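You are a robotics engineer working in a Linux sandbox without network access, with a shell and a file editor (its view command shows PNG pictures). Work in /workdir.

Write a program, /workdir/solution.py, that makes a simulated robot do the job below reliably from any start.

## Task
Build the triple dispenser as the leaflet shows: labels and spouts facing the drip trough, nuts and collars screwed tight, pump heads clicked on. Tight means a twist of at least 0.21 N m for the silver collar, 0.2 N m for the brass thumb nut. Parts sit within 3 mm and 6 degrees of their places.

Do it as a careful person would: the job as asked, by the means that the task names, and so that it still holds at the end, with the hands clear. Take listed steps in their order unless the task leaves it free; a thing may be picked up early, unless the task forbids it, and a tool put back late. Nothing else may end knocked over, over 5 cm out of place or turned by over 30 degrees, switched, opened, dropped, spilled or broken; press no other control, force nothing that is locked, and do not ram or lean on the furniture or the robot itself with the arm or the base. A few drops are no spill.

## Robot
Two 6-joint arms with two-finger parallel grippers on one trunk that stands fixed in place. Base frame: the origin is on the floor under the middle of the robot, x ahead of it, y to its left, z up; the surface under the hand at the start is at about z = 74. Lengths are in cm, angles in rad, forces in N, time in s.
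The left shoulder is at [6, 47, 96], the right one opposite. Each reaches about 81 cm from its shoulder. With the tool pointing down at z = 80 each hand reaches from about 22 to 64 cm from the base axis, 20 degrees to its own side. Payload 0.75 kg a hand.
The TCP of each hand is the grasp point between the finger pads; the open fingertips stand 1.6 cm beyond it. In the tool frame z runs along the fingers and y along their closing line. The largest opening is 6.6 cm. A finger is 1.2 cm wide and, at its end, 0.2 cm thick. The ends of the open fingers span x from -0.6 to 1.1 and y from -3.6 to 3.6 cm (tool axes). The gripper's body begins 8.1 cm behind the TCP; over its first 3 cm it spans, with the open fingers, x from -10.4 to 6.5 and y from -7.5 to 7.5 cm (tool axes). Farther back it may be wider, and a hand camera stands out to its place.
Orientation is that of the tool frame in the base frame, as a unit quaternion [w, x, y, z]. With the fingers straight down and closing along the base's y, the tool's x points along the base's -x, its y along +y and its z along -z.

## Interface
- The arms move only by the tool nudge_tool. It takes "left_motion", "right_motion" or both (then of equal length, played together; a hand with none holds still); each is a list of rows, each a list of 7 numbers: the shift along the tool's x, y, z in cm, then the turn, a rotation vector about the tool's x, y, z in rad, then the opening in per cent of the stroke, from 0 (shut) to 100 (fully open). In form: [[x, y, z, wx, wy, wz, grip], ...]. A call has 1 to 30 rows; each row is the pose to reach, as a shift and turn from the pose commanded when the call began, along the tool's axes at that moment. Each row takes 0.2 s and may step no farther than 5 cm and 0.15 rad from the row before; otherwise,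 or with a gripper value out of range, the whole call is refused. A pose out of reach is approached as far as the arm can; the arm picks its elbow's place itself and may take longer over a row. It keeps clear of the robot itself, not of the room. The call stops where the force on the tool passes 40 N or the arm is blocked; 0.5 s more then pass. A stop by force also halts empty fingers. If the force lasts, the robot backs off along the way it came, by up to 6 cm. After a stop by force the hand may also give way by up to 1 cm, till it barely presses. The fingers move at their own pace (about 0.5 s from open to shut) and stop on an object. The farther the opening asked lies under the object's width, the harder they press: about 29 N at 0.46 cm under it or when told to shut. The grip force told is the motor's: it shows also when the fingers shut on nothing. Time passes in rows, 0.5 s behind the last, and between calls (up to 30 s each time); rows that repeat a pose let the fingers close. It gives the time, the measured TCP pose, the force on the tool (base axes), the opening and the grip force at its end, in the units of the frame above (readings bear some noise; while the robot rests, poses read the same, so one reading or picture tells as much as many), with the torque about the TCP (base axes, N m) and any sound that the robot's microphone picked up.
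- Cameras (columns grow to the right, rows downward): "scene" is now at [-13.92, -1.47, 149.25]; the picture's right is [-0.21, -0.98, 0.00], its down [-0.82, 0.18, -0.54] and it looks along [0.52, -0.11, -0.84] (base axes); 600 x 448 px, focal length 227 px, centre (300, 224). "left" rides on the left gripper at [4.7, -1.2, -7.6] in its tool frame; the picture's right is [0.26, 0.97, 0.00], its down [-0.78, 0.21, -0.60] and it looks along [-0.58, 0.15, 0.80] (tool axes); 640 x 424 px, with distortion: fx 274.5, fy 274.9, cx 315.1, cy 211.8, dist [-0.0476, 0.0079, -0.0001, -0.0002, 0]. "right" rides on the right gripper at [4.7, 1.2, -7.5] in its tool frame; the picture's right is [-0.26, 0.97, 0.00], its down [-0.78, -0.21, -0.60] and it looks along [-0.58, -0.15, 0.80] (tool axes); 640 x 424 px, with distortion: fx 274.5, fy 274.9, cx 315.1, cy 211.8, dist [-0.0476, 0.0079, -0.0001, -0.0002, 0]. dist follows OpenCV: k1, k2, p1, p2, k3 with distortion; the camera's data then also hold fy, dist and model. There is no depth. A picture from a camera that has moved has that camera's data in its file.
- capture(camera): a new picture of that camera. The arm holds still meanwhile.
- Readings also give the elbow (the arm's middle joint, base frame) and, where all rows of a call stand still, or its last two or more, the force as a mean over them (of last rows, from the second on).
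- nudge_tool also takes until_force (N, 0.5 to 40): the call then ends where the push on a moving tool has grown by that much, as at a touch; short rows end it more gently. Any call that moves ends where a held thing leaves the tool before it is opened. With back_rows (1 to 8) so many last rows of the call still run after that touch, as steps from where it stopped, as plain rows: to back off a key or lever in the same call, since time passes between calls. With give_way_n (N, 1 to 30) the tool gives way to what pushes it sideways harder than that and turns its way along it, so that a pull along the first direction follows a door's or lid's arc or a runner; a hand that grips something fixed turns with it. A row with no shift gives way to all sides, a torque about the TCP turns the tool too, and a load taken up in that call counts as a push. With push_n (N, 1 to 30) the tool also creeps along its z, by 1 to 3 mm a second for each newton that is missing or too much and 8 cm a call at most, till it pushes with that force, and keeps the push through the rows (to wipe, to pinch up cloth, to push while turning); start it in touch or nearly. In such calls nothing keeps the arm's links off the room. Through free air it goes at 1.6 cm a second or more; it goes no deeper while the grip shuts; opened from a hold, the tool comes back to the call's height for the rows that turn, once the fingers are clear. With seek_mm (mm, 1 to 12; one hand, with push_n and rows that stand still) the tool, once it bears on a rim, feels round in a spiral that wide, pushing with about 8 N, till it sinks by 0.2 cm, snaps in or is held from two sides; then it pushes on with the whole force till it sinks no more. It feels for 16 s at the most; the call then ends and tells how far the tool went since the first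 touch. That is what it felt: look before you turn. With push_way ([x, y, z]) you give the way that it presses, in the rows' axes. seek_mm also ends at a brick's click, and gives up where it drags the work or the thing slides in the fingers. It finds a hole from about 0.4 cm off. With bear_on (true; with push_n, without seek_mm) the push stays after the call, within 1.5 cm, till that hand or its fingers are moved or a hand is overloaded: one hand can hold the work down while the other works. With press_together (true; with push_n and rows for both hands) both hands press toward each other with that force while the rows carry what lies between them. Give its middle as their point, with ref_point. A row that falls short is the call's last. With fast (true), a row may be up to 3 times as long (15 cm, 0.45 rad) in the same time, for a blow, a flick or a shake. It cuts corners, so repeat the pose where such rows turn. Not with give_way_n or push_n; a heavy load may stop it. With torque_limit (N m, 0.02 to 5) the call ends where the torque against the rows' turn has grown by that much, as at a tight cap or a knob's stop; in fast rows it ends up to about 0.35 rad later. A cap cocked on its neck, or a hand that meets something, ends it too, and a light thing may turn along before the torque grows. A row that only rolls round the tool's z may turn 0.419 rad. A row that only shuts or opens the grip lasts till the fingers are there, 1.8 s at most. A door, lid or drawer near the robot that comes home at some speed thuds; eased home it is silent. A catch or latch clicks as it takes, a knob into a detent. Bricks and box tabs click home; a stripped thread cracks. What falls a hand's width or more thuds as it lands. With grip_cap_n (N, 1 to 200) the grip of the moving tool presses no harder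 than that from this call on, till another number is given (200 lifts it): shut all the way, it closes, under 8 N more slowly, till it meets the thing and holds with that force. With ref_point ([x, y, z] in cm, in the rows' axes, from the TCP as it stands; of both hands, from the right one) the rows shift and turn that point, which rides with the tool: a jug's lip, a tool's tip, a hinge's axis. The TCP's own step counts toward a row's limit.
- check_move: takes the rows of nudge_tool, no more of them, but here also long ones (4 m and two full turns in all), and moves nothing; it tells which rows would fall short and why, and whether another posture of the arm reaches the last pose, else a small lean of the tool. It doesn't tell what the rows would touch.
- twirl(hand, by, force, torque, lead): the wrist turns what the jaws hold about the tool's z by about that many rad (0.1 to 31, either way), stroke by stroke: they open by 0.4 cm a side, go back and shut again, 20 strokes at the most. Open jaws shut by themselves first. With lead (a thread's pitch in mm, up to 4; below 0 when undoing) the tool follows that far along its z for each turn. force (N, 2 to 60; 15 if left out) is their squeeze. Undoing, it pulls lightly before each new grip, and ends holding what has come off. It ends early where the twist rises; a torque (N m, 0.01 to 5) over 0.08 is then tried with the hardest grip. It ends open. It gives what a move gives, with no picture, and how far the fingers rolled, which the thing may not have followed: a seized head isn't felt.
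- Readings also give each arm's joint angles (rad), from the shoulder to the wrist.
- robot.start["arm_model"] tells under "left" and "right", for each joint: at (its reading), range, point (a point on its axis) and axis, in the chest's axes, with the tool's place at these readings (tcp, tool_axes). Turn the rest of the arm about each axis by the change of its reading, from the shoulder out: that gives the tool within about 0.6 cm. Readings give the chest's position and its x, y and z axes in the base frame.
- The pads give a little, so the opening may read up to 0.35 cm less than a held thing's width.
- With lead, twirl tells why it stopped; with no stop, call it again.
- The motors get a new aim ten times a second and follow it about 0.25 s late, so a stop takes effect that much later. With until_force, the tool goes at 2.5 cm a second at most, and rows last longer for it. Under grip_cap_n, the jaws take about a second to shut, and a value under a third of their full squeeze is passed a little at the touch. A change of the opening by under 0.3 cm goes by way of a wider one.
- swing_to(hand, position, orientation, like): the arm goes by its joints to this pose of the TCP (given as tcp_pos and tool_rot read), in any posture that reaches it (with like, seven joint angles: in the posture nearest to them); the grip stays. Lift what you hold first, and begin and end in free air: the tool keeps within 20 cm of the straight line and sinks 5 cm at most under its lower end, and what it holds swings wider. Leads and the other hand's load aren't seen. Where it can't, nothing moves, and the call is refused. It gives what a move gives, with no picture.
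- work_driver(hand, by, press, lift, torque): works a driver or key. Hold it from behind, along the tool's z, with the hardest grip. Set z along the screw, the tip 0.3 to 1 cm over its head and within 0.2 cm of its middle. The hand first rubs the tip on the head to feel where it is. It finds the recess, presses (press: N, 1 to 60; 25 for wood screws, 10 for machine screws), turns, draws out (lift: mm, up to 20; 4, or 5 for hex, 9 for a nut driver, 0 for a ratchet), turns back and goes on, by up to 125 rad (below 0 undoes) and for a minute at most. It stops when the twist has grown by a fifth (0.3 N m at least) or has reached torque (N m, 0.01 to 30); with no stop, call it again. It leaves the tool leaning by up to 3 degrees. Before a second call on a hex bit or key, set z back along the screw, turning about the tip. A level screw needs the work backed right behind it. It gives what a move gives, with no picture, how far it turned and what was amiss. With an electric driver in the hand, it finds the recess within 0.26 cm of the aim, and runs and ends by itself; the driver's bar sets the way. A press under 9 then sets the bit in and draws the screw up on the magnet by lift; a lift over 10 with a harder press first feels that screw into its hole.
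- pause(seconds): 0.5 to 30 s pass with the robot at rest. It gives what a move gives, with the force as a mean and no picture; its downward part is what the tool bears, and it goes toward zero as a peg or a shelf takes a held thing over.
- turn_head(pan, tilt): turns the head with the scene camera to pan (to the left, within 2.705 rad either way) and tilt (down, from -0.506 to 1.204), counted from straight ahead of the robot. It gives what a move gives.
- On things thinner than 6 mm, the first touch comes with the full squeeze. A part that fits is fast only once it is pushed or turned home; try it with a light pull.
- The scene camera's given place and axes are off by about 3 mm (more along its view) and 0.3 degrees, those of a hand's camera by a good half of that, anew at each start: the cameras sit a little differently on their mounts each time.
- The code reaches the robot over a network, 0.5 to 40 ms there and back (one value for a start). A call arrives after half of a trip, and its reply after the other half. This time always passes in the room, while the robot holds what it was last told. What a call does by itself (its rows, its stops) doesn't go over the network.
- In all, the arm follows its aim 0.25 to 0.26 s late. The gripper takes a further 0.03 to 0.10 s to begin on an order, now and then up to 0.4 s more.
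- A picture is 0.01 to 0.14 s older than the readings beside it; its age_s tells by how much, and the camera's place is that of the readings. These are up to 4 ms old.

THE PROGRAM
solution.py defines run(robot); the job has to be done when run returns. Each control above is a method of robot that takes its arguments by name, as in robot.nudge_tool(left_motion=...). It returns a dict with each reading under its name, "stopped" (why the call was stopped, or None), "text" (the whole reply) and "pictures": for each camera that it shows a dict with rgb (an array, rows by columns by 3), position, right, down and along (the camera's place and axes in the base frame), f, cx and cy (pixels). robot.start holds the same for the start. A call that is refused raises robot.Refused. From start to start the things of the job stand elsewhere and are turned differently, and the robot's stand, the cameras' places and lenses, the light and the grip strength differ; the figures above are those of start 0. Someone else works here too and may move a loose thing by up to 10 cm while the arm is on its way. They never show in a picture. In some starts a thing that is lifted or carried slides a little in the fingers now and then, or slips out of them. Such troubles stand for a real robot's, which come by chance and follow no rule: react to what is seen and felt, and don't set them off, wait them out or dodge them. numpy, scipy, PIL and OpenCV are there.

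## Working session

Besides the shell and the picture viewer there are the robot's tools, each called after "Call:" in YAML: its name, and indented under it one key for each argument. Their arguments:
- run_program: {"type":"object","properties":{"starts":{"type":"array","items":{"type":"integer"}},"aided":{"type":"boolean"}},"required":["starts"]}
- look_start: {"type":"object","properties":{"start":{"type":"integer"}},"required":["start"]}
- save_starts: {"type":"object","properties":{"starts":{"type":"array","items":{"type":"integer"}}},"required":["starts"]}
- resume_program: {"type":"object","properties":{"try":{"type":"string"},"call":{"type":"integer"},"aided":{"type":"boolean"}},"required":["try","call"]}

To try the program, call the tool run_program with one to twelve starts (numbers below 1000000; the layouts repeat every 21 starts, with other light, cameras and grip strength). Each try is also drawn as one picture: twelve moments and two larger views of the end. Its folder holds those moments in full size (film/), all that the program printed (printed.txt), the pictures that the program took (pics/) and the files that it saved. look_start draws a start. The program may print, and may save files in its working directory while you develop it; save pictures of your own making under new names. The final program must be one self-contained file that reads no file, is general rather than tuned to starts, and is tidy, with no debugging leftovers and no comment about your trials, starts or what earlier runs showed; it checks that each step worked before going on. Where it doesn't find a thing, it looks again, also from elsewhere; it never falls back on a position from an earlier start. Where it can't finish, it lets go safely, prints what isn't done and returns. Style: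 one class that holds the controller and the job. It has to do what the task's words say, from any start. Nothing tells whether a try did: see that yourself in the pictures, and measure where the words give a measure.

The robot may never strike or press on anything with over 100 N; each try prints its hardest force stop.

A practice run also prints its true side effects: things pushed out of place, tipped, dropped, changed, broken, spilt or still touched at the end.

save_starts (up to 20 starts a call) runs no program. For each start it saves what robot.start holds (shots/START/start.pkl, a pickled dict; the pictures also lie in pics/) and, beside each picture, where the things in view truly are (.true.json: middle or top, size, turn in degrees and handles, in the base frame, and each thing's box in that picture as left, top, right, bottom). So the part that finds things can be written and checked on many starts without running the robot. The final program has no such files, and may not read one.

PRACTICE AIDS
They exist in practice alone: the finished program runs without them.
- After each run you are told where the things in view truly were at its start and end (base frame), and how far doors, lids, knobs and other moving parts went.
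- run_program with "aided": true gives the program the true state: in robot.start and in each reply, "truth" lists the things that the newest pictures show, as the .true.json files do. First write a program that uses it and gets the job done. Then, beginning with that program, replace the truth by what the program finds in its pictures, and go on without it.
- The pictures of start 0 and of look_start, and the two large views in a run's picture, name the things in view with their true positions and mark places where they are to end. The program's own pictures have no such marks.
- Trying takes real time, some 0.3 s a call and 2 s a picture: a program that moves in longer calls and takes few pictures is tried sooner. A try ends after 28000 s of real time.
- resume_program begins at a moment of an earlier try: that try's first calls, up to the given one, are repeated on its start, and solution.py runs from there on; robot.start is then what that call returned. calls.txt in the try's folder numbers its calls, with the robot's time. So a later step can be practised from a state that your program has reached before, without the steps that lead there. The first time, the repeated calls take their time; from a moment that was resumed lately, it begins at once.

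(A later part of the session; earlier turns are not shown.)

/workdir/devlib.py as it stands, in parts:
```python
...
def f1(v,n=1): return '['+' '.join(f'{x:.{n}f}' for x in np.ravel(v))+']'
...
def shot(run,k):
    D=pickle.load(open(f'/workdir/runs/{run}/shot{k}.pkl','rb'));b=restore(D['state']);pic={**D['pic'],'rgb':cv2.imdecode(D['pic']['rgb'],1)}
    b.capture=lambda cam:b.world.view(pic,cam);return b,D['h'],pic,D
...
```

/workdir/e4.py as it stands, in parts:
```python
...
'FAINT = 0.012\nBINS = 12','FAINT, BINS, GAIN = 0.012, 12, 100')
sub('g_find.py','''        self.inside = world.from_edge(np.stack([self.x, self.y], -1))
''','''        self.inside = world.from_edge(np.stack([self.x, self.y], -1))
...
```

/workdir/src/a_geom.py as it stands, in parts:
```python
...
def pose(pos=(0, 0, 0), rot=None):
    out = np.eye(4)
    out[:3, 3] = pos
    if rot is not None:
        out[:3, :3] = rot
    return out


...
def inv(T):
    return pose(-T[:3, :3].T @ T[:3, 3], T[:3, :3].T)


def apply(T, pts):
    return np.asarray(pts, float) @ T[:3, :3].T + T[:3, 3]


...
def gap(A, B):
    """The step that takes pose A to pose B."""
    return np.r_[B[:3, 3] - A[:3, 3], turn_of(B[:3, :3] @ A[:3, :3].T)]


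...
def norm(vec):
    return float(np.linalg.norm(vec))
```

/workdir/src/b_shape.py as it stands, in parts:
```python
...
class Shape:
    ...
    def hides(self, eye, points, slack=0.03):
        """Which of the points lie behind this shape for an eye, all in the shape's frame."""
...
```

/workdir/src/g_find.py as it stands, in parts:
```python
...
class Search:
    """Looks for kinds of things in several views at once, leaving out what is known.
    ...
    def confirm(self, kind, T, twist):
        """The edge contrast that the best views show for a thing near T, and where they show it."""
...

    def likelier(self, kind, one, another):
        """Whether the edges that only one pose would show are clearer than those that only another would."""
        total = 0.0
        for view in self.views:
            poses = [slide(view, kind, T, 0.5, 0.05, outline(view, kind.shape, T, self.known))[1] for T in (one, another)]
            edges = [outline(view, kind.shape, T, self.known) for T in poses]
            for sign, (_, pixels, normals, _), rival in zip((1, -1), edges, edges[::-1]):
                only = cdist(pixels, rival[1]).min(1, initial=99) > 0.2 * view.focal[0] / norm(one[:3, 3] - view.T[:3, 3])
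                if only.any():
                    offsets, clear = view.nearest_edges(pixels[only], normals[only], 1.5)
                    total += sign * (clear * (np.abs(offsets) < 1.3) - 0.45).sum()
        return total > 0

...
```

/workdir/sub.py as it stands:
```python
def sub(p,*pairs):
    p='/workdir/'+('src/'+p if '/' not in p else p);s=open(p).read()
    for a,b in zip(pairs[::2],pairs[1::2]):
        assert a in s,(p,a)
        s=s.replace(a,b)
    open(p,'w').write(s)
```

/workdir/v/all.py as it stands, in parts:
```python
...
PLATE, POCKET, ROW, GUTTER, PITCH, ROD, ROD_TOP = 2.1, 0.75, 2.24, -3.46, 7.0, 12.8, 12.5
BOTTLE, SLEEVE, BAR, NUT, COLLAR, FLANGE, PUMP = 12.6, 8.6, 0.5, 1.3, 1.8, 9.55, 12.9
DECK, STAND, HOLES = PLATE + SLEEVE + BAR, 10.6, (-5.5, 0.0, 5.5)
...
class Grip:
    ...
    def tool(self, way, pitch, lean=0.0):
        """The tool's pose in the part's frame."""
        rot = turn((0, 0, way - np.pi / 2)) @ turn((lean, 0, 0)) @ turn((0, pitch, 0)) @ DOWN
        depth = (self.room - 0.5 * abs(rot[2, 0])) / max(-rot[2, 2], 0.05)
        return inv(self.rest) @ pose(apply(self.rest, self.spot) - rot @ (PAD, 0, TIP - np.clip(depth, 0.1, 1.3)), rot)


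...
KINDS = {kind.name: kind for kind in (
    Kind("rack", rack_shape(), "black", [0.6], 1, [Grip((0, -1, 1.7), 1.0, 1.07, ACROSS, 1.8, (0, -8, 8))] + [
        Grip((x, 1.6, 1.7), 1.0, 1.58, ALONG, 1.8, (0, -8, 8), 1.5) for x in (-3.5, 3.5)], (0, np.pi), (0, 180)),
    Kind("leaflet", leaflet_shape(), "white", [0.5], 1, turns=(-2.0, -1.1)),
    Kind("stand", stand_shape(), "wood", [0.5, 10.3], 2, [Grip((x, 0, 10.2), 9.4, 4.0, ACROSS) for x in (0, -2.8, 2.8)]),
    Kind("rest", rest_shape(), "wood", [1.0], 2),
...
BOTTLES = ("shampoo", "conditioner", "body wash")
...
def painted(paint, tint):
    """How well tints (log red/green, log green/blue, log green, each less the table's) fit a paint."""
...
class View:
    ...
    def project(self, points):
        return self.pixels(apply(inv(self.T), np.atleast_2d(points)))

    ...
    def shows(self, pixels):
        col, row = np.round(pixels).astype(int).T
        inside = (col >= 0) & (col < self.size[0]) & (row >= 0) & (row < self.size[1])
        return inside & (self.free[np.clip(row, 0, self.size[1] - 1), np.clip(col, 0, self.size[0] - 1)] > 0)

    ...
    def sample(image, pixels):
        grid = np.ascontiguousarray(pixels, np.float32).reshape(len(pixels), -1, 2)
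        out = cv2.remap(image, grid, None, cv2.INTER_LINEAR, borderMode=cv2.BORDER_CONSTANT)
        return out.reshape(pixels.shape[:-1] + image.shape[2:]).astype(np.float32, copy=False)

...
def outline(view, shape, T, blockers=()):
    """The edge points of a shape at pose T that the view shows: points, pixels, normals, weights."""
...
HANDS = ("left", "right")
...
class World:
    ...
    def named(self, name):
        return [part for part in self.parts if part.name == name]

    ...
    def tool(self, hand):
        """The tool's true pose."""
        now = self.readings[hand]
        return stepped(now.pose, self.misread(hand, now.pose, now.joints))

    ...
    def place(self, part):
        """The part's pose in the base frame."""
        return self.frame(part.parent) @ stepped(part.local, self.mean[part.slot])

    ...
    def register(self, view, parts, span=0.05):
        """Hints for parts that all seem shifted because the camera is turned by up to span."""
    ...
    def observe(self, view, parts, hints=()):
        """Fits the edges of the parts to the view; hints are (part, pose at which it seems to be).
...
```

```bash
cd /workdir; cat src/d_view.py; sed -n 1,30p src/a_geom.py
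```

```text
# ------------------------------------------------------------------ pictures

FAINT, BINS, GAIN = 0.012, 12, 100


def ramp(value, low, high):
    return np.clip((value - low) / (high - low), 0, 1)


def painted(paint, tint):
    """How well tints (log red/green, log green/blue, log green, each less the table's) fit a paint."""
    red, yellow, light = tint[..., 0], tint[..., 1], tint[..., 2]
    hue = red / np.maximum(yellow, 0.05)
    grey = ramp(yellow, -0.015, -0.045) * ramp(np.abs(red), 0.18, 0.12)
    return {
        "black": lambda: ramp(light, -0.55, -0.9) * ramp(np.abs(red), 0.2, 0.12) * ramp(yellow, 0.25, 0.15),
        "steel": lambda: grey * ramp(light, -1.15, -0.85),
        "white": lambda: grey * ramp(light, -0.9, -0.5),
        "brass": lambda: ramp(yellow, 0.15, 0.35) * ramp(hue, 0.5, 0.38) * ramp(red, 0.0, 0.04),
        "wood": lambda: ramp(yellow, 0.1, 0.25) * ramp(hue, 0.25, 0.36) * ramp(hue, 0.8, 0.62),
        "brown": lambda: ramp(red, 0.12, 0.25) * ramp(hue, 0.5, 0.65),
        "green": lambda: ramp(red, -0.1, -0.2) * ramp(yellow, -0.03, 0.03),
        "table": lambda: ramp(np.abs(yellow), 0.05, 0.025) * ramp(np.abs(red), 0.05, 0.025) * ramp(light, -0.9, -0.6),
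    }[paint]()


class View:
    """A picture with its lens, its pose, its colour gradients and the readings it was taken at."""

    def __init__(self, picture, camera="scene", reading=None):
        self.camera, self.reading, self.cream = camera, reading, None
        self.rgb = picture["rgb"]
        self.size = self.rgb.shape[1::-1]
        self.focal = np.array([picture["f"], picture.get("fy", picture["f"])])
        self.centre = np.array([picture["cx"], picture["cy"]])
        self.dist = np.array(picture.get("dist", np.zeros(5)), float)
        u, _, vt = np.linalg.svd(np.c_[picture["right"], picture["down"], picture["along"]])
        self.T = self.given = pose(picture["position"], u @ vt)
        smooth = self.smooth()
        self.gx, self.gy = (np.rint(cv2.Sobel(smooth, cv2.CV_32F, *way, scale=GAIN / 8)).astype(np.int16) for way in ((1, 0), (0, 1)))
        self.level = (GAIN * (cv2.GaussianBlur(mean_of(smooth), (0, 0), 1.5) + 25)).astype(np.int16)
        self.free = np.zeros(self.rgb.shape[:2], np.uint8)
        self.free[3:-3, 3:-3] = 1

    def smooth(self):
        return cv2.GaussianBlur(self.rgb.astype(np.float32), (0, 0), 0.7)

    def colours(self):
        log = np.log(self.smooth() + 4)
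        return np.dstack([log[..., 0] - log[..., 1], log[..., 1] - log[..., 2], log[..., 1]])

    def table_colour(self):
        """The commonest bright colour where the table lies, or the one most like that which the camera showed before."""
        coarse = np.argwhere(self.free[::8, ::8])[:, ::-1] * 8
        spot = self.on_level(coarse, TABLE)
        on_table = (spot[:, 0] > 24) & (spot[:, 0] < 70) & (np.abs(spot[:, 1]) < 56) & (self.rays(coarse)[:, 2] < 0)
        samples, like = self.sample(self.colours(), coarse[on_table] if on_table.sum() > 30 else coarse), self.cream
        if like is None:
            bright = samples[samples[:, 2] >= np.percentile(samples[:, 2], 40)]
            like = bright[(cdist(bright[:, :2], bright[:, :2]) < 0.025).sum(1).argmax()]
        samples = samples[(np.abs(samples - like) < (0.05, 0.05, 0.5)).all(1)]
        return np.median(samples[samples[:, 2] >= np.median(samples[:, 2]) - 0.1], 0) if len(samples) > 10 else like

    @cached_property
    def tint(self):
        """Each pixel's colour against that of the table."""
        return self.colours() - self.table_colour()

    @cached_property
    def ridges(self):
        """Edge contrast from 0 to 255 at each pixel, for each direction of the edge's normal."""
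        gx, gy, level = (image.astype(np.float32) for image in (self.gx, self.gy, self.level))
        xx, xy, yy = (mean_of(a * b) / level ** 2 for a, b in ((gx, gx), (gx, gy), (gy, gy)))
        across = [cv2.sqrt(np.abs(xx * float(np.cos(a) ** 2) + xy * float(np.sin(2 * a)) + yy * float(np.sin(a) ** 2)))
                  for a in np.arange(BINS) * np.pi / BINS]
        strength = [np.maximum(across[k] - 1.2 * across[k - BINS // 2], 0) for k in range(BINS)]
        return np.array([(255 * s / (s + 2 * FAINT)).astype(np.uint8) * self.free for s in strength])

    def pixels(self, local):
        """Pixels of points given in the camera's frame."""
        flat = local[:, :2] / np.maximum(local[:, 2:], 0.3)
        r2 = np.minimum(flat[:, :1] ** 2 + flat[:, 1:] ** 2, 4.0)
        return self.centre + self.focal * flat * (1 + self.dist[0] * r2 + self.dist[1] * r2 * r2)

    def project(self, points):
        return self.pixels(apply(inv(self.T), np.atleast_2d(points)))

    def rays(self, pixels):
        """Directions through pixels, in the base frame."""
        bent = (np.atleast_2d(pixels) - self.centre) / self.focal
        flat = bent
        for _ in range(5):
            r2 = (flat ** 2).sum(1, keepdims=True)
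            flat = bent / (1 + self.dist[0] * r2 + self.dist[1] * r2 * r2)
        return np.c_[flat, np.ones(len(flat))] @ self.T[:3, :3].T

    def on_level(self, pixels, z):
        rays = self.rays(pixels)
        return self.T[:3, 3] + rays * ((z - self.T[2, 3]) / rays[:, 2:])

    def shows(self, pixels):
        col, row = np.round(pixels).astype(int).T
        inside = (col >= 0) & (col < self.size[0]) & (row >= 0) & (row < self.size[1])
        return inside & (self.free[np.clip(row, 0, self.size[1] - 1), np.clip(col, 0, self.size[0] - 1)] > 0)

    def cover(self, image, points, value, rim=0):
        """Paints the hull of the points into an image of the picture's size."""
        local = apply(inv(self.T), points)
        if (local[:, 2] > 0.3).sum() > 2:
            hull = cv2.convexHull(np.clip(self.pixels(local), -3000, 3000).round().astype(np.int32))
            cv2.fillConvexPoly(image, hull, value)
            if rim:
                cv2.polylines(image, [hull], True, value, 2 * rim)

    @staticmethod
    def sample(image, pixels):
        grid = np.ascontiguousarray(pixels, np.float32).reshape(len(pixels), -1, 2)
        out = cv2.remap(image, grid, None, cv2.INTER_LINEAR, borderMode=cv2.BORDER_CONSTANT)
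        return out.reshape(pixels.shape[:-1] + image.shape[2:]).astype(np.float32, copy=False)

    def nearest_edges(self, pixels, normals, reach):
        """For each pixel the offset of the likeliest edge along its normal, and how clear it is (0 to 1)."""
        offsets = np.arange(-np.ceil(reach) - 1, np.ceil(reach) + 1.1, 0.5 if reach < 4 else 1.0)
        line = pixels[:, None] + offsets[:, None] * normals[:, None]
        side = np.c_[-normals[:, 1], normals[:, 0]][:, None] * 1.2
        gx, gy = (sum(self.sample(image, line + k * side) for k in (-1, 0, 1)) / 3 for image in (self.gx, self.gy))
        nx, ny = normals.T.astype(np.float32)[:, :, None, None]
        across, along = np.sqrt(mean_of((gx * nx + gy * ny) ** 2)), np.sqrt(mean_of((gy * nx - gx * ny) ** 2))
        left, mid, right = across[:, :-2], across[:, 1:-1], across[:, 2:]
        peak = (mid >= left) & (mid > right) & (self.sample(self.free, line[:, 1:-1]) > 0)
        strength = np.maximum(mid - 1.2 * along[:, 1:-1], 0) / (self.sample(self.level, line[:, 1:-1]) + GAIN)
        clear = strength ** 2 / (strength ** 2 + FAINT ** 2)
        merit = peak * clear * strength ** 0.25 * np.exp(-0.5 * (offsets[1:-1] / (0.6 * reach)) ** 2)
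        best = merit.argmax(1)
        rows = np.arange(len(pixels))
        a, b, c = left[rows, best], mid[rows, best], right[rows, best]
        fine = 0.5 * (a - c) / np.minimum(a - 2 * b + c, -1e-6) * (offsets[1] - offsets[0])
        return offsets[1:-1][best] + np.clip(fine, -1, 1), (peak * clear)[rows, best]


def mean_of(colours):
    return (colours[..., 0] + colours[..., 1] + colours[..., 2]) / 3


def outline(view, shape, T, blockers=()):
    """The edge points of a shape at pose T that the view shows: points, pixels, normals, weights."""
    eye = view.T[:3, 3]
    local_eye = apply(inv(T), eye)
    local, tangents, weights = shape.edges(local_eye)
    points = apply(T, local)
    seen = apply(inv(view.T), points)
    pixels = view.pixels(seen)
    ahead = view.pixels(seen + 0.02 * tangents @ (view.T[:3, :3].T @ T[:3, :3]).T) - pixels
    length = np.hypot(*ahead.T)
    keep = np.flatnonzero((seen[:, 2] > 1) & view.shows(pixels) & (length > 1e-4))
    if len(shape.solids) and len(keep):
        keep = keep[~shape.hides(local_eye, local[keep])]
    for other, at in blockers:
        if len(keep):
            back = inv(at)
            keep = keep[~other.hides(apply(back, eye), apply(back, points[keep]), -0.05)]
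    normals = np.c_[-ahead[keep, 1], ahead[keep, 0]] / length[keep, None]
    slant = np.minimum(1, length[keep] * seen[keep, 2] / (0.02 * view.focal[0]) * 1.5)
    return points[keep], pixels[keep], normals, weights[keep] * slant


def pull(view, points, normals, pivot):
    """How far edge points move along their normals for a step of their body about a pivot."""
    seen = apply(inv(view.T), points)
    scale = normals * view.focal / seen[:, 2:]
    force = np.c_[scale, -(scale * seen[:, :2]).sum(1) / seen[:, 2]] @ view.T[:3, :3].T
    return np.c_[force, np.cross(points - pivot, force)]


def match(view, edges, steps, pivot):
    """Tries every sum of one multiple of each (step, count) on an outline.

    Gives the edge contrast at the best of them, and that step about the pivot.
    """
    points, pixels, normals, weights = edges
    if weights.sum() < 4:
        return 0.0, np.zeros(6)
    some = np.searchsorted(np.cumsum(weights), (np.arange(96) + 0.5) / 96 * weights.sum())
    points, pixels, normals = points[some], pixels[some], normals[some]
    tries = np.stack(np.meshgrid(*(np.arange(-n, n + 1) for _, n in steps)), -1).reshape(-1, len(steps))
    moves = np.array([view.project(points + s[:3] + np.cross(s[3:], points - pivot)) - pixels for s, _ in steps], np.float32)
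    col, row = (np.clip(tries.astype(np.float32) @ moves[..., k] + (pixels[:, k] + 0.5).astype(np.float32),
                        0, view.size[k] - 1).astype(np.int32) for k in (0, 1))
    bins = np.round(np.arctan2(normals[:, 1], normals[:, 0]) / np.pi * BINS).astype(np.int32) % BINS
    spots = row * view.size[0] + col
    contrast = view.ridges.ravel()[spots + bins * view.free.size].sum(1) / 255
    score = contrast / np.maximum(view.free.ravel()[spots].sum(1), 0.75 * len(some))
    best = (score * (1 - 0.04 * ((tries / [max(n, 1) for _, n in steps]) ** 2).sum(1))).argmax()
    return float(score[best]), tries[best] @ np.array([s for s, _ in steps])


def slide(view, kind, T, span, twist, edges):
    """Score and pose of a thing with these edges that may have moved by span and turned by twist on its level."""
    cell = max(1.3 * norm(T[:3, 3] - view.T[:3, 3]) / view.focal[0], span / 18)
    size = kind.size if abs(T[2, 2]) < 0.9 else kind.length * (kind.alike > 0)
    turns = min(int(np.ceil(twist * size / cell)), 5)
    axes = np.eye(6)
    steps = [(axes[0] * cell, int(np.ceil(span / cell))), (axes[1] * cell, int(np.ceil(span / cell))),
             (axes[5] * twist / max(turns, 1), turns)]
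    pivot = apply(T, kind.shape.middle)
    score, step = match(view, edges, steps, pivot)
    return score, stepped(T, step, pivot)
"""Builds the triple dispenser with two arms and their cameras.

Every part is known as a solid shape. The shapes are sought in the pictures, and a filter keeps their poses
together with the errors of the arms and cameras. Each part is gripped in a way planned for its seat, held
over the seat by what both hand cameras show, and felt in. Lengths are in cm, angles in rad.
"""

import re
from contextlib import contextmanager, suppress
from functools import cache, cached_property, lru_cache
from itertools import product

import cv2
import numpy as np
from scipy import ndimage
from scipy.linalg import block_diag
from scipy.spatial.distance import cdist
from scipy.spatial.transform import Rotation

TABLE = 74.0
UP = np.array([0.0, 0.0, 1.0])
DOWN = np.diag([-1.0, 1.0, -1.0])


# ------------------------------------------------------------------ poses

def turn(vec):
    """Rotation matrix of a rotation vector."""
    return cv2.Rodrigues(np.asarray(vec, float))[0]
```

```bash
cd /workdir; cat src/f_world.py; ls runs/019_start32 | sed 's/[0-9]\+//' | sort | uniq -c; ls runs/018_start31 | sed 's/[0-9]\+//' | sort | uniq -c
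```

```text
# ------------------------------------------------------------------ the gripper's shape

def finger_hulls(width):
    """Blade and knuckle of both fingers as hulls of points, in the tool's frame."""
    blade = [(x, y, 1.58 - d) for d in (0, 4.5) for x in (-0.17 - 0.357 * d, 0.8 + 0.205 * d)
             for y in (0.098 * d, 0.24 + 0.424 * d)]
    side = [(1.8 + 0.97 * np.cos(a), -4.52 + 0.97 * np.sin(a)) for a in np.arange(12) * np.pi / 6]
    knuckle = [(x, y, z) for x, z in side + [(-1.78, -2.9), (-2.5, -5.5), (1.42, -7.2)] for y in (0.58, 2.75)]
    return [(np.array(hull) + (0, width / 2, 0)) * (1, sign, 1) for hull in (blade, knuckle) for sign in (1, -1)]


def finger_edges(width):
    shape = Shape()
    for sign in (1, -1):
        y = width / 2
        shape.line((-0.237, sign * (y + 0.02), 1.375), (-1.237, sign * (y + 0.294), -1.425), pitch=0.2)
        shape.line((0.843, sign * (y + 0.324), 1.375), (1.253, sign * (y + 1.172), -0.625), pitch=0.15)
        shape.line((0, sign * y, 1.575), (0.65, sign * y, 1.575), pitch=0.08)
    return shape


GRIPPER = Shape().filler(-3, 3, -8.5, 8.5, -11.5, -6.5).filler(-11.8, 7.2, -3.2, 3.2, -15, -7).round(0, 0, 4.5, -24, -11)
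FINGERS = Shape().filler(-2.5, 2.8, -6.1, 6.1, -7, -2).filler(-1.5, 1.5, -4.8, 4.8, -2, TIP)
SWEPT = Shape().round(0, 0, 11, -24, -7).round(0, 0, 5.5, -7, TIP)
LINK = Shape().round(0, 0, 5.5, -5, 35)


class Reading:
    """What one arm's motors tell."""

    def __init__(self, hand, reply):
        w, x, y, z = reply[hand + "_tool_rot"]
        self.pose = pose(reply[hand + "_tcp_pos"], Rotation.from_quat([x, y, z, w]).as_matrix())
        coarse, fine = joints_of(hand, reply[hand + "_joint angles"]), joints_for(hand, self.pose)
        self.joints = fine if fine is not None and np.abs(fine - coarse).max() < 0.1 else coarse
        self.width = reply[hand + "_grip_width"]
        self.force = np.array(reply[hand + "_ft_force"], float)


# ------------------------------------------------------------------ where things are

HANDS = ("left", "right")
JOINT_ERROR = np.array([0.03, 0.025, 0.03, 0.05, 0.04, 0.045])
OTHER_ERROR = np.r_[[0.2] * 3, [0.005] * 3, [0.005] * 9, [0.00012] * 9]
DRIFT = np.r_[[0.07] * 3, [0.003] * 3]
STANDING = (0.5, 0.5, 0.01, 0.001, 0.001, 0.05)
FALLEN = (0.5, 0.5, 0.08, 0.05, 0.05, 0.08)
SEATED = (0.08, 0.08, 0.03, 0.004, 0.004, 0.015)


class Part:
    """A thing, at a pose on its parent: the table (None), another part, or a hand's name."""

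    def __init__(self, kind, slot):
        self.kind, self.name, self.shape, self.slot = kind, kind.name, kind.shape, slot
        self.parent, self.local = None, np.eye(4)
        self.faces = np.zeros(4)
        self.origin = self.seat = self.grip = None
        self.misses = []
        self.fitted, self.dropped, self.turned = False, False, 0.0


def carry(rot, origin, pivot):
    """Takes a step along the axes rot about origin to the base's axes and another pivot."""
    out = np.zeros((6, 6))
    out[:3, :3] = out[3:, 3:] = rot
    out[:3, 3:] = np.cross(rot.T, pivot - origin).T
    return out


class World:
    """A Kalman filter over the parts' poses, the cameras' mounts and the errors of the arms' readings."""

    def __init__(self):
        self.parts, self.readings, self.table, self.creams, self.steps = [], {}, None, {}, {}
        self.mean, self.cov = np.zeros(0), np.zeros((0, 0))
        self.error = {hand: self.new_slot(np.r_[JOINT_ERROR, OTHER_ERROR, DRIFT]) for hand in HANDS}
        for hand, slot in self.error.items():
            shift = jacobian(hand, joints_for(hand, pose((42, 0.45 * SHOULDER[hand][1], 90), DOWN)))[:3]
            joints = slice(slot.start, slot.start + 6)
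            self.cov[joints, joints] = np.linalg.inv(np.diag(JOINT_ERROR ** -2) + shift.T @ shift / 0.5 ** 2)
        self.mount = {hand: self.new_slot([0.15] * 3 + [0.003] * 3) for hand in HANDS}
        self.mount["scene"] = self.new_slot([0.3, 0.3, 0.5] + [0.005] * 3)

    def new_slot(self, spread):
        start = len(self.mean)
        self.mean = np.r_[self.mean, np.zeros(len(spread))]
        self.cov = np.pad(self.cov, (0, len(spread)))
        self.cov[start:, start:] = np.diag(np.square(spread))
        return slice(start, len(self.mean))

    def add(self, kind, T, parent=None, spread=STANDING):
        part = Part(kind, self.new_slot(np.zeros(6)))
        self.parts.append(part)
        self.put(part, T, parent, spread)
        return part

    def from_edge(self, spots):
        """How far spots (x, y) lie inside the table's edge."""
        middle = self.table.mean(0)
        halves = (self.table[1:3] - self.table[:2]) / 2
        return np.minimum(*(norm(half) - np.abs((spots - middle) @ half) / norm(half) for half in halves))

    def named(self, name):
        return [part for part in self.parts if part.name == name]

    def family(self, part):
        """The part and all that rides on it."""
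        return [part] + [kin for child in self.parts if child.parent is part for kin in self.family(child)]

    def put(self, part, T, parent=None, spread=STANDING):
        """Forgets where a part was; it is now at the base pose T, riding on parent."""
        part.parent, part.local = parent, inv(self.frame(parent)) @ T
        self.mean[part.slot] = 0
        self.cov[part.slot, :] = self.cov[:, part.slot] = 0
        self.loosen(part, spread)

    def loosen(self, part, spread, about=None):
        """Allows for a move of the part along and about the axes of a pose (else the base's axes at the part)."""
        here, rot = self.place(part)[:3, 3], self.frame(part.parent)[:3, :3]
        about = pose(here) if about is None else about
        mix = carry(rot.T, 0 * here, 0 * here) @ carry(about[:3, :3], about[:3, 3], here) * spread
        self.cov[part.slot, part.slot] += mix @ mix.T

    def note(self, hand, reading):
        """Takes an arm's new reading; the part of its error that is bound to the posture fades."""
        if hand in self.readings:
            moved = gap(self.readings[hand].pose, reading.pose)
            kept = np.exp(-norm(moved[:3]) / 30 - norm(moved[3:]) / 1.5)
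            drift = slice(self.error[hand].stop - 6, self.error[hand].stop)
            self.mean[drift] *= kept
            self.cov[drift, :] *= kept
            self.cov[:, drift] *= kept
            self.cov[drift, drift] += np.diag((1 - kept ** 2) * DRIFT ** 2)
        self.readings[hand] = reading

    @contextmanager
    def looking_back(self):
        """Lets earlier views set the arms' readings back for a while."""
        latest = dict(self.readings)
        yield
        for hand, reading in latest.items():
            self.note(hand, reading)

    @contextmanager
    def on_trial(self):
        """Forgets afterward what is learnt meanwhile."""
        mean, cov, poses = self.mean.copy(), self.cov.copy(), [part.local for part in self.parts]
        yield
        self.mean, self.cov = mean, cov
        for part, local in zip(self.parts, poses):
            part.local = local

    @staticmethod
    def error_basis(hand, T):
        """The tool's step for each error of the arm other than its joints' offsets."""
        away = T[:3, 3] - (42, 0.45 * SHOULDER[hand][1], 85)
        return np.hstack([np.eye(6), np.kron(np.eye(6), away), np.eye(6)])

    def misread(self, hand, T, joints):
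        """The step from a pose as read, at these joints, to the true one."""
        error = self.mean[self.error[hand]]
        key = hand, T.tobytes(), error.tobytes()
        if key not in self.steps:
            if len(self.steps) > 200:
                self.steps.clear()
            self.steps[key] = gap(tool_at(hand, joints), tool_at(hand, joints + error[:6])) + self.error_basis(hand, T) @ error[6:]
        return self.steps[key]

    def tool(self, hand):
        """The tool's true pose."""
        now = self.readings[hand]
        return stepped(now.pose, self.misread(hand, now.pose, now.joints))

    def load(self, hand):
        return next((part for part in self.parts if part.parent == hand), None)

    def arm(self, hand):
        """Shapes and poses of an arm's fingers, gripper, forearm, upper arm and load."""
        q, tool, part = self.readings[hand].joints, self.tool(hand), self.load(hand)
        upper = pose(SHOULDER[hand], turn((0, 0, q[0])) @ turn((0, q[1] + CRANK, 0)))
        fore = upper @ pose(UPPER * UP, turn((0, q[2] - CRANK, 0)))
        return [(FINGERS, tool), (GRIPPER, tool), (LINK, fore), (LINK, upper)] + ([(part.shape, self.place(part))] if part else [])

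    def as_read(self, hand, T):
        """What the arm will read when the tool truly is at T."""
        error = self.mean[self.error[hand]]
        joints = joints_for(hand, within_reach(hand, stepped(T, -self.error_basis(hand, T) @ error[6:])))
        return tool_at(hand, joints - error[:6])

    def frame(self, parent):
        if parent is None:
            return np.eye(4)
        return self.tool(parent) if parent in HANDS else self.place(parent)

    def place(self, part):
        """The part's pose in the base frame."""
        return self.frame(part.parent) @ stepped(part.local, self.mean[part.slot])

    def sway(self, body, pivot):
        """The step of a part or tool about a pivot for each change of the filter's state."""
        out = np.zeros((6, len(self.mean)))
        while isinstance(body, Part):
            out[:, body.slot] = carry(self.frame(body.parent)[:3, :3], self.place(body)[:3, 3], pivot)
            body = body.parent
        if body is not None:
            now = self.readings[body]
            slopes = np.hstack([jacobian(body, now.joints), self.error_basis(body, now.pose)])
            out[:, self.error[body]] = carry(np.eye(3), now.pose[:3, 3], pivot) @ slopes
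        return out

    def aim(self, view):
        """Gives the view its true pose; returns the camera's step for each change of the state."""
        slot = self.mount[view.camera]
        if view.camera == "scene":
            view.T, rot, out = stepped(view.given, self.mean[slot]), np.eye(3), self.sway(None, None)
        else:
            if self.readings[view.camera] is not view.reading:
                self.note(view.camera, view.reading)
            tool = self.tool(view.camera)
            view.T, rot = tool @ stepped(inv(view.reading.pose) @ view.given, self.mean[slot]), tool[:3, :3]
            out = self.sway(view.camera, view.T[:3, 3])
        out[:, slot] = carry(rot, np.zeros(3), np.zeros(3))
        return out

    def view(self, picture, camera):
        """The picture as a view, with the arms masked."""
        view = View(picture, camera, self.readings.get(camera))
        self.aim(view)
        for hand in HANDS:
            now = self.readings[hand]
            if hand == camera:
                for hull in finger_hulls(now.width):
                    view.cover(view.free, apply(self.tool(hand), hull), 0, 3)
            else:
                for hull in finger_hulls(now.width):
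                    view.cover(view.free, apply(self.tool(hand), hull * (1.1, 1.05, 1) + (0, 0, 0.2)), 0, 1)
                for shape, T in self.arm(hand)[1:4]:
                    for corners in shape.corners:
                        view.cover(view.free, apply(T, corners), 0)
        if camera not in self.creams:
            self.creams[camera] = view.table_colour()
        view.cream = self.creams[camera]
        return view

    def blockers(self, view, part=None, T=None, shape=None):
        """The other parts that may hide some of a part, or of a shape at T."""
        def cone(shape, T):
            corners = apply(T, shape.corners.reshape(-1, 3)) - view.T[:3, 3]
            rays = corners / np.linalg.norm(corners, axis=1, keepdims=True)
            middle = rays.mean(0) / norm(rays.mean(0))
            return middle, np.arccos(np.clip((rays @ middle).min(), -1, 1))

        way, width = cone(shape or part.shape, self.place(part) if T is None else T)
        others = [(other.shape, self.place(other)) for other in self.parts if other is not part]
        cones = [cone(*other) for other in others]
        return [other for other, (axis, half) in zip(others, cones) if way @ axis > np.cos(min(width + half, 3))]

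    def learn_mount(self, picture, hand):
        """Finds how the camera sits on the gripper from the edges of the open fingers."""
        view = View(picture, hand, self.readings[hand])
        given, step = inv(view.reading.pose) @ view.given, np.zeros(6)
        prior = np.diag(np.r_[[0.15] * 3, [0.003] * 3] ** -2)
        for reach in (14, 10, 7, 4, 3, 2):
            view.T = stepped(given, step)
            points, pixels, normals, weights = outline(view, finger_edges(view.reading.width), np.eye(4))
            offsets, clear = view.nearest_edges(pixels, normals, reach)
            sides = np.array([view.sample(view.level, pixels + (offsets + k)[:, None] * normals) for k in (-3, 3)])
            weights = 0.3 * clear * (sides.max(0) > 1.4 * sides.min(0)) / (1 + (offsets / (0.5 * reach)) ** 2) ** 2
            slope = -pull(view, points, normals, view.T[:3, 3])
            known = slope.T @ (slope * weights[:, None]) + prior
            step = step + np.linalg.solve(known, slope.T @ (weights * offsets) - prior @ step)
        slot = self.mount[hand]
        self.mean[slot], self.cov[slot, slot] = step, np.linalg.inv(known)

    def register(self, view, parts, span=0.05):
        """Hints for parts that all seem shifted because the camera is turned by up to span."""
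        self.aim(view)
        eye, step = view.T[:3, 3], np.zeros(6)
        for cell, count in ((0.007, int(span / 0.007)), (0.0035, 3)):
            edges = {part: outline(view, part.shape, stepped(self.place(part), step, eye)) for part in parts}
            parts = [part for part in parts if edges[part][3].sum() > 5]
            if not parts:
                return []
            turns = [(np.r_[0, 0, 0, axis * cell * gain], count // fewer)
                     for axis, gain, fewer in zip(view.T[:3, :3].T, (1, 1, 2), (1, 1, 3))]
            score, more = match(view, [np.concatenate(e) for e in zip(*(edges[part] for part in parts))], turns, eye)
            step = step + more
        return [(part, stepped(self.place(part), step, eye)) for part in parts] if score > 0.3 else []

    def probe(self, view, part):
        """Score and pose at which a part is best seen, of the poses that the doubt about it allows."""
        T, eye = self.place(part), view.T[:3, 3]
        pivot = apply(T, part.grip.spot)
        sway = self.sway(part, pivot) - carry(np.eye(3), eye, pivot) @ self.aim(view)
        doubt = np.linalg.cholesky(sway @ self.cov @ sway.T)
        points, _, normals, weights = edges = outline(view, part.shape, T, self.blockers(view, part))
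        if weights.sum() < 4:
            return 0.0, T
        slope = pull(view, points, normals, pivot) @ doubt * np.sqrt(weights / weights.sum())[:, None]
        _, pixels, ways = np.linalg.svd(slope, full_matrices=False)
        counts = np.minimum(np.round(3.3 * pixels), (11, 7, 4, 2, 1, 0)[:len(pixels)]).astype(int)
        score, step = match(view, edges, [(doubt @ way * 3 / max(count, 1), count) for way, count in zip(ways, counts)], pivot)
        return score, stepped(T, step, pivot)

    def probe_widely(self, view, part):
        """Score and pose at which a load is best seen if it has swung or slid far between the pads."""
        T, (across, closing, along) = self.place(part), self.tool(part.parent)[:3, :3].T
        pivot, options = apply(T, part.grip.spot), []
        steps = [(np.r_[0, 0, 0, 0.0125 * closing], 4), (np.r_[0.04 * across, 0, 0, 0], 10), (np.r_[0.06 * along, 0, 0, 0], 8)]
        for swing, risen in product(np.linspace(-0.9, 0.9, 19), np.arange(0, 0.3 * part.grip.spot[2], 1.0)):
            at = stepped(T @ pose(risen * UP), np.r_[0, 0, 0, swing * closing], pivot)
            score, step = match(view, outline(view, part.shape, at), steps, pivot)
            options.append((score * (1 - 0.2 * abs(swing) - 0.04 * risen), stepped(at, step, pivot)))
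        return max(options, key=lambda option: option[0])

    def observe(self, view, parts, hints=()):
        """Fits the edges of the parts to the view; hints are (part, pose at which it seems to be).

        Gives for each part in view the share of its edges that were found and their weight.
        """
        camera = self.aim(view)
        start = self.mean.copy()
        if hints:
            terms = []
            for part, seems in hints:
                T = self.place(part)
                points, _, normals, weights = outline(view, part.shape, seems)
                slope = pull(view, points, normals, view.T[:3, 3])
                offsets = slope @ carry(np.eye(3), T[:3, 3], view.T[:3, 3]) @ gap(T, seems)
                terms.append((self.sway(part, view.T[:3, 3]) - camera, slope, offsets, weights * 20 / (weights.sum() + 20)))
            self.weigh(terms, start)
        edges, found, terms = {}, {}, []
        for turn_no, limit in enumerate((6, 4, 3, 2, 1.6)):
            camera, eye, terms = self.aim(view), view.T[:3, 3], []
            for part in parts:
                T = self.place(part)
                if turn_no in (0, 2):
                    points, _, normals, weights = outline(view, part.shape, T)
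                    if weights.sum() >= 3:
                        points, _, normals, weights = outline(view, part.shape, T, self.blockers(view, part))
                    some = slice(None, None, 1 + len(points) // 250)
                    edges[part] = apply(inv(T), points[some]), normals[some], weights[some] * some.step
                local, normals, weights = edges[part]
                if weights.sum() < 3:
                    continue
                points = apply(T, local)
                slope, sway = pull(view, points, normals, eye), self.sway(part, eye) - camera
                scale = view.focal[0] / norm(points.mean(0) - eye)
                doubt = np.sqrt(np.median(((slope @ (sway @ self.cov @ sway.T)) * slope).sum(1)))
                reach = float(np.clip(2.5 * doubt, 1.6, limit * max(1, scale / 16)))
                offsets, clear = view.nearest_edges(view.project(points), normals, reach)
                good = weights * clear / (1 + (offsets / (0.55 * reach)) ** 2) ** 2
                found[part] = good.sum() / weights.sum(), weights.sum()
                if found[part][0] > (0.1 if turn_no < 3 else 0.25):
                    noise = 0.35 ** 2 + (0.015 * scale) ** 2
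                    terms.append((sway, slope, offsets, good / noise * 25 / (good.sum() + 25)))
            gain = self.weigh(terms, start)
        if terms:
            self.cov = self.cov - gain
            self.cov = (self.cov + self.cov.T) / 2
        for part in self.parts:
            part.local = stepped(part.local, self.mean[part.slot])
            self.mean[part.slot] = 0
        self.aim(view)
        return found

    def read_labels(self, view):
        """Gathers for each side of each bottle how much it looks like the label, against the plain band under it."""
        across, up = (axis.ravel() for axis in np.meshgrid(np.linspace(-1.3, 1.3, 5), (1.0, 1.7, 3.6, 4.4, 5.2, 6.0, 6.8)))
        for part in self.parts:
            if part.name not in BOTTLES:
                continue
            for side, T in enumerate(spins(self.place(part), 4)):
                points = apply(T, np.c_[across, np.full(across.size, -2.62), up])
                way = view.T[:3, 3] - points.mean(0)
                facing = -T[:3, 1] @ way / norm(way)
                shown = view.shows(view.project(points)) & (apply(inv(view.T), points)[:, 2] > 2)
                if facing < 0.2 or not shown.any():
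                    continue
                for shape, at in self.blockers(view, part):
                    shown &= ~shape.hides(apply(inv(at), view.T[:3, 3]), apply(inv(at), points), -0.2)
                blue = view.sample(view.tint, view.project(points)) @ (0, -1, 1)
                patch, band = blue[shown & (up > 2)], blue[shown & (up < 2)]
                if len(patch) > 7 and len(band) > 2:
                    lighter = np.median(patch) - np.median(band)
                    label = -0.15 - lighter if part.kind.paint == "white" else lighter - 0.42
                    part.faces[side] += np.clip(label / 0.25, -1, 1) * min(facing * shown.mean() * view.focal[0] / norm(way) / 2, 1)

    def weigh(self, terms, start):
        """One step of the filter from the state start; gives what it would take off the covariance."""
        if not terms:
            self.mean = start.copy()
            return None
        sway = np.vstack([term[0] for term in terms])
        known = block_diag(*(slope.T @ (slope * weights[:, None]) for _, slope, _, weights in terms))
        push = np.concatenate([slope.T @ (weights * offsets) for _, slope, offsets, weights in terms])
        spread = self.cov @ sway.T
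        gain = np.linalg.solve((np.eye(len(known)) + known @ sway @ spread).T, spread.T).T
        self.mean = start + gain @ (push + known @ sway @ (self.mean - start))
        return gain @ known @ spread.T
      1 calls.txt
      1 film.png
      1 log.txt
    266 o.jpg
      1 plays.pkl
      1 printed.txt
    279 shot.pkl
      1 solution.py
     28 state.pkl
      1 world.pkl
      1 calls.txt
      1 film.png
      1 log.txt
    347 o.jpg
      1 plays.pkl
      1 printed.txt
    360 shot.pkl
      1 solution.py
     33 state.pkl
      1 world.pkl
```

```bash
cd /workdir; grep -n "skin\|def middle\|def hides\|def tilted" -A7 src/b_shape.py | sed -n 1,70p; for r in runs/018_* runs/019_* runs/020_* runs/021_* runs/022_*; do echo "$r $(ls $r/shot* 2>/dev/null | wc -l) $(head -c 230 $r/printed.txt | tr '\n' ' ')"; done
```

```text
96:    def skin(self):
97-        """Points all over the solids' sides."""
98-        points = []
99-        for x, y, a, b, r, z0, z1 in self.solids:
100-            for z in np.linspace(z0, z1, 2 + int((z1 - z0) / 2.5)):
101-                ring = Shape().rim(x, y, max(a, 0.26), max(b, 0.26), max(r, 0.26), z).points
102-                points.append(ring[::3])
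103-        return np.vstack(points)
--
111:    def middle(self):
112-        return UP * self.solids[:, 6].max() / 2
113-
114:    def tilted(self, tilt):
115-        """The pose at which the shape, turned by a rotation vector in degrees, touches the level 0 under its middle."""
116-        rot = turn(np.radians(tilt))
117-        return pose(-np.r_[rot[:2] @ self.middle, (self.corners @ rot[2]).min()], rot)
118-
119:    def hides(self, eye, points, slack=0.03):
120-        """Which of the points lie behind this shape for an eye, all in the shape's frame."""
121-        x, y, a, b, r, z0, z1 = self.solids.T
122-        way = (points - eye)[:, None, :]
123-        way = np.where(np.abs(way) < 1e-9, 1e-9, way)
124-        is_round = r >= np.maximum(a, b) - 1e-6
125-        cut = np.where(is_round, 0, 0.3 * r) + slack
126-        low = (np.c_[x - a + cut, y - b + cut, z0 + slack] - eye) / way
runs/018_start21 324 The dispenser is built. >sh >gr >tr >nu D ~ ~ t g b >co ~ c ~ s >sl <the sleeve slipped from the fingers> seek:sleeve s s >ba ~ ~ ~ ~ <the bar does not go all the way in> ~ ~ <the bar does not go all the way in> b >nu n n p p p c 
runs/018_start22 33 Giving up: not found: trough. Not fitted: 1 x trough, 1 x grid, 1 x shampoo, 1 x conditioner, 1 x body wash, 2 x sleeve, 1 x bar, 2 x nut, 3 x pump, 3 x collar, 3 x head | anchors 5 real 279 cpu 45 MB 363 
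runs/018_start23 305 Giving up: the nut does not get tight. Not fitted: 2 x nut, 3 x pump, 3 x collar, 3 x head >gr >tr >co D D ~ ~ <the trough does not go all the way in> ~ ~ <the trough does not go all the way in> ~ ~ <the trough does not go all the
runs/018_start24 183 Giving up: the body wash does not go in. Not fitted: 1 x body wash, 2 x sleeve, 1 x bar, 2 x nut, 3 x pump, 3 x collar, 3 x head >sh >tr D <the trough is not where it should be> seek:trough ~ ~ ~ t g >sh s c ~ ~ ~ ~ <the body wash
runs/018_start25 290 The dispenser is built. >tr >he D t g ~ b c s >sl s s >ba ~ ~ ~ ~ b n ~ ~ ~ <the nut does not go all the way in> ~ n p p p c c c h >he ~ h h | anchors 18 real 4082 cpu 290 MB 278 
runs/018_start26 109 Giving up: the bar was not caught. Not fitted: 1 x bar, 2 x nut, 3 x pump, 3 x collar, 3 x head >sh >tr >he >co >nu D ~ ~ <the trough does not go all the way in> t g >bo b c s >sl s s <the bar was not caught> <the fingers do not g
runs/018_start27 275 The dispenser is built. >gr >tr D t g >bo b c s >sl s s >ba ~ ~ ~ ~ b >nu n ~ n p p p c c ~ c h ~ h h | anchors 19 real 3923 cpu 289 MB 277 
runs/018_start28 286 Giving up: there is no way to move the head. Not fitted: 1 x head >co >gr >tr >he D D <the rack is not where it should be> seek:rack ~ t g ~ b ~ c s >sl ~ s ~ s ~ b >nu n <the nut is not where it should be> seek:nut n p p p c ~ c 
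runs/018_start29 275 The dispenser is built. >tr >he >co D t g >bo b c s >sl s s >ba b >nu n ~ n p p p c c c h h h | anchors 16 real 3792 cpu 278 MB 278 
runs/018_start30 47 Giving up: the trough is not where it should be. Not fitted: 1 x trough, 1 x grid, 1 x shampoo, 1 x conditioner, 1 x body wash, 2 x sleeve, 1 x bar, 2 x nut, 3 x pump, 3 x collar, 3 x head >tr >he D D <the trough slipped from the 
runs/018_start31 360 The dispenser is built. >sh >tr >he D ~ ~ <the trough does not go all the way in> ~ ~ <the trough does not go all the way in> ~ ~ ~ ~ <the trough does not go in> ~ ~ ~ ~ <the trough does not go in> ~ ~ ~ t g >sh ~ s c b >sl ~ s ~ 
runs/019_start32 279 The dispenser is built. >tr >he >he >he >co D t g ~ ~ s c b >sl s s >ba b >nu ~ n n p p p c <the fingers do not get around the collar> c ~ c ~ h ~ h h | anchors 17 real 3114 cpu 285 MB 278 
runs/019_start33 271 The dispenser is built. >gr >tr >co D ~ ~ t g >sh s c b >sl s s b >nu ~ n n p p p c c c h h h | anchors 22 real 2885 cpu 260 MB 277 
runs/020_start0 66 >sl seek:sleeve sleeve:90->90 right:sleeve >sl seek:sleeve OK >co seek:conditioner conditioner:90->90 right:conditioner >co seek:conditioner OK >sh <the grid is not where it should be> seek:grid right:grid >gr seek:grid right:grid
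runs/020_start1 64 >nu seek:nut nut:90->90 >nu seek:nut nut:180->None right:nut >nu seek:nut right:nut >nu seek:nut right:nut >nu seek:nut OK >co seek:collar collar:90->90 <no spoil> <no spoil> right:collar >co seek:collar OK | anchors 2 real 527 cp
runs/020_start3 55 >he seek:head head:90->90 >he seek:head head:180->180 right:head >he seek:head right:head >he seek:head OK >bo seek:body wash body wash:90->90 right:body wash >bo seek:body wash OK | anchors 3 real 445 cpu 62 MB 298 
runs/020_start6 47 FAIL 'NoneType' object is not subscriptable >tr >gr seek:grid grid:90->180 <the grid is not where it should be> <the grid is not where it should be> seek:grid right:grid <the grid is not where it should be> seek:grid right:grid <t
runs/021_start1 61  COLLAR >co seek:collar =90 right:collar >co seek:collar =90 right:collar >co seek:collar =180 right:collar >co seek:collar =90 right:collar >co seek:collar =90 right:collar >co seek:collar =0 OK  NUT seek:nut =0 OK | anchors 3 re
runs/021_start14 55 >gr >tr >he >co D s  PUMP >pu seek:pump =84 right:pump p OK | anchors 2 real 440 cpu 53 MB 278 
runs/021_start3 38  TROUGH seek:trough =90 right:trough >tr seek:trough =90 right:trough >tr seek:trough =0 OK  TROUGH <the trough is not where it should be> seek:trough =0 OK | anchors 5 real 289 cpu 48 MB 298 
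runs/021_start4 68  HEAD seek:head =90 right:head <the head was not caught> right:head <the head is not where it should be> seek:head =0 OK  SLEEVE seek:sleeve =90 right:sleeve >sl seek:sleeve =90 right:sleeve >sl seek:sleeve =0 OK  COLLAR seek:coll
runs/021_start5 86  SHAMPOO seek:shampoo =90 right:shampoo >sh seek:shampoo =90 right:shampoo <the shampoo is not where it should be> seek:shampoo <the shampoo is not to be found> seek:shampoo =90 right:shampoo >sh seek:shampoo =0 OK  GRID seek:grid
runs/021_start6 41  GRID >gr seek:grid =90 seek:grid =90 right:grid <the grid is not where it should be> seek:grid =0 OK  GRID <the grid is not where it should be> seek:grid =0 OK | anchors 3 real 300 cpu 51 MB 278 
runs/022_start12 57 trough=0 grid=90 d16.9 shampoo=0 conditioner=0 sleeve=0 nut=0 nut=0 collar=90 d13.3 collar=0 head=0 head=0 | anchors 2 real 321 cpu 58 MB 278 
runs/022_start16 49 trough=0 seek:grid grid=0 shampoo=0 conditioner=0 seek:sleeve sleeve=0 nut=0 nut=0 collar=0 collar=0 head=0 head=0 | anchors 5 real 306 cpu 53 MB 298 
runs/022_start2 57 trough=0 grid=0 shampoo=0 conditioner=0 sleeve=0 nut=0 nut=0 collar=0 collar=0 head=0 head=0 | anchors 4 real 333 cpu 62 MB 278 
runs/022_start7 33 FAIL not found: head, collar | anchors 2 real 156 cpu 40 MB 363 
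runs/022_start9 33 FAIL not found: head | anchors 2 real 168 cpu 43 MB 363 
```

```bash
cd /workdir; cat > /tmp/e.py <<'E'
from sub import sub
sub('g_find.py','''    def likelier(self''','''    def shows_paint(self, kind, T):
        """How much of a thing at T has its paint in the views."""
        middle, samples = kind.shape.middle, [np.zeros(3)]
        points = apply(T, middle + 0.8 * (kind.shape.skin - middle))
        for view in self.views:
            shown = view.shows(view.project(points))
            for shape, at in self.known:
                shown &= ~shape.hides(apply(inv(at), view.T[:3, 3]), apply(inv(at), points))
            samples.append(painted(kind.paint, view.sample(view.tint, view.project(points)))[shown])
        return np.concatenate(samples).mean()

    def likelier(self''')
E
PYTHONPATH=. python3 /tmp/e.py
cat > t90.py <<'E'
import os;os.environ['OMP_NUM_THREADS']='1'
from devlib import *
import collections
cv2.setNumThreads(1)
R=collections.defaultdict(list)
for run in sys.argv[1:]:
    n=len(glob.glob(f'runs/{run}/shot*.pkl'))
    for k in range(n//3,n+1,3):
        b,h,pic,D=shot(run,k);W=b.world
        if not W.named('bar')[0].fitted: continue
        if norm(W.tool(h)[:2,3]-W.place(b.rack)[:2,3])<14 and W.tool(h)[2,3]<98: continue
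        v=W.view(pic,h);st=[p for p in W.parts if p.parent not in HANDS];W.observe(v,st,W.register(v,st,.025))
        bots=[W.named(x)[0] for x in BOTTLES]
        seats=[('nut',W.place(b.rack)@pose((x,ROW,DECK+.78))) for x in(-ROD,ROD)]+[('collar',W.place(o)@pose((0,0,12.05))) for o in bots]+[('head',W.place(o)@pose((0,0,14.95))) for o in bots]+[('pump',W.place(o)@pose((0,0,BOTTLE-FLANGE))) for o in bots]
        for name,T in seats:
            if name in('collar','head') and not all(p.fitted for p in W.named('pump')): continue
            near=[p for p in W.named(name) if norm(gap(W.place(p),T)[:2])<3]
            if near and near[0].parent in HANDS: continue
            if near: T=W.place(near[0])
            d=norm(T[:3,3]-v.T[:3,3])
            if not 20<d<40: continue
            S=Search(W,[v],(30,32,0,2),near)
            if outline(v,KINDS[name].shape,T,S.known)[3].sum()<12 or not v.shows(v.project(apply(T,KINDS[name].shape.skin))).all(): continue
            e,X=S.confirm(KINDS[name],T,.12)
            R[name,bool(near)].append((e,S.shows_paint(KINDS[name],X),norm(gap(T,X)[:2])))
for k,a in sorted(R.items()):
    a=np.array(a);print(k,len(a),*[f1(np.percentile(c,(0,10,50,90,100)),2) for c in a.T])
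E
(timeout 400 python3 t90.py 019_start32 018_start25 018_start27 > /tmp/a.txt 2>&1 &  timeout 400 python3 t90.py 019_start33 018_start29 018_start21 > /tmp/b.txt 2>&1; wait); cat /tmp/a.txt /tmp/b.txt
```

```text
('collar', False) 13 [0.26 0.27 0.30 0.32 0.33] [0.29 0.31 0.58 0.61 0.85] [1.11 1.11 1.16 1.17 1.18]
('collar', True) 15 [0.41 0.44 0.53 0.56 0.57] [0.77 0.82 0.87 0.88 0.88] [0.00 0.00 0.13 0.46 0.51]
('head', False) 25 [0.08 0.10 0.21 0.29 0.37] [0.00 0.00 0.01 0.07 0.12] [0.36 0.62 1.04 1.40 1.49]
('nut', True) 36 [0.47 0.57 0.63 0.78 0.80] [0.83 0.91 0.92 0.92 0.93] [0.00 0.00 0.00 0.17 0.39]
('pump', False) 10 [0.26 0.26 0.28 0.35 0.36] [0.00 0.00 0.00 0.00 0.00] [0.30 0.33 0.42 0.48 0.54]
('pump', True) 9 [0.30 0.31 0.39 0.47 0.51] [0.61 0.76 0.82 0.83 0.88] [0.00 0.14 0.27 0.45 0.64]
('collar', False) 14 [0.23 0.23 0.29 0.31 0.32] [0.32 0.34 0.39 0.58 0.58] [0.96 1.07 1.13 1.23 1.24]
('collar', True) 22 [0.42 0.48 0.53 0.59 0.63] [0.74 0.75 0.86 0.88 0.88] [0.00 0.00 0.15 0.22 0.50]
('head', False) 26 [0.10 0.13 0.21 0.25 0.30] [0.00 0.00 0.01 0.08 0.15] [0.00 0.67 1.13 1.44 1.58]
('head', True) 1 [0.71 0.71 0.71 0.71 0.71] [0.86 0.86 0.86 0.86 0.86] [0.17 0.17 0.17 0.17 0.17]
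('nut', True) 35 [0.58 0.59 0.66 0.78 0.80] [0.89 0.91 0.92 0.92 0.92] [0.00 0.00 0.00 0.21 0.24]
('pump', False) 10 [0.26 0.27 0.29 0.36 0.36] [0.00 0.00 0.00 0.07 0.69] [0.42 0.42 0.54 0.68 0.84]
('pump', True) 12 [0.34 0.37 0.39 0.56 0.58] [0.61 0.66 0.77 0.82 0.84] [0.00 0.00 0.26 0.56 0.80]
```

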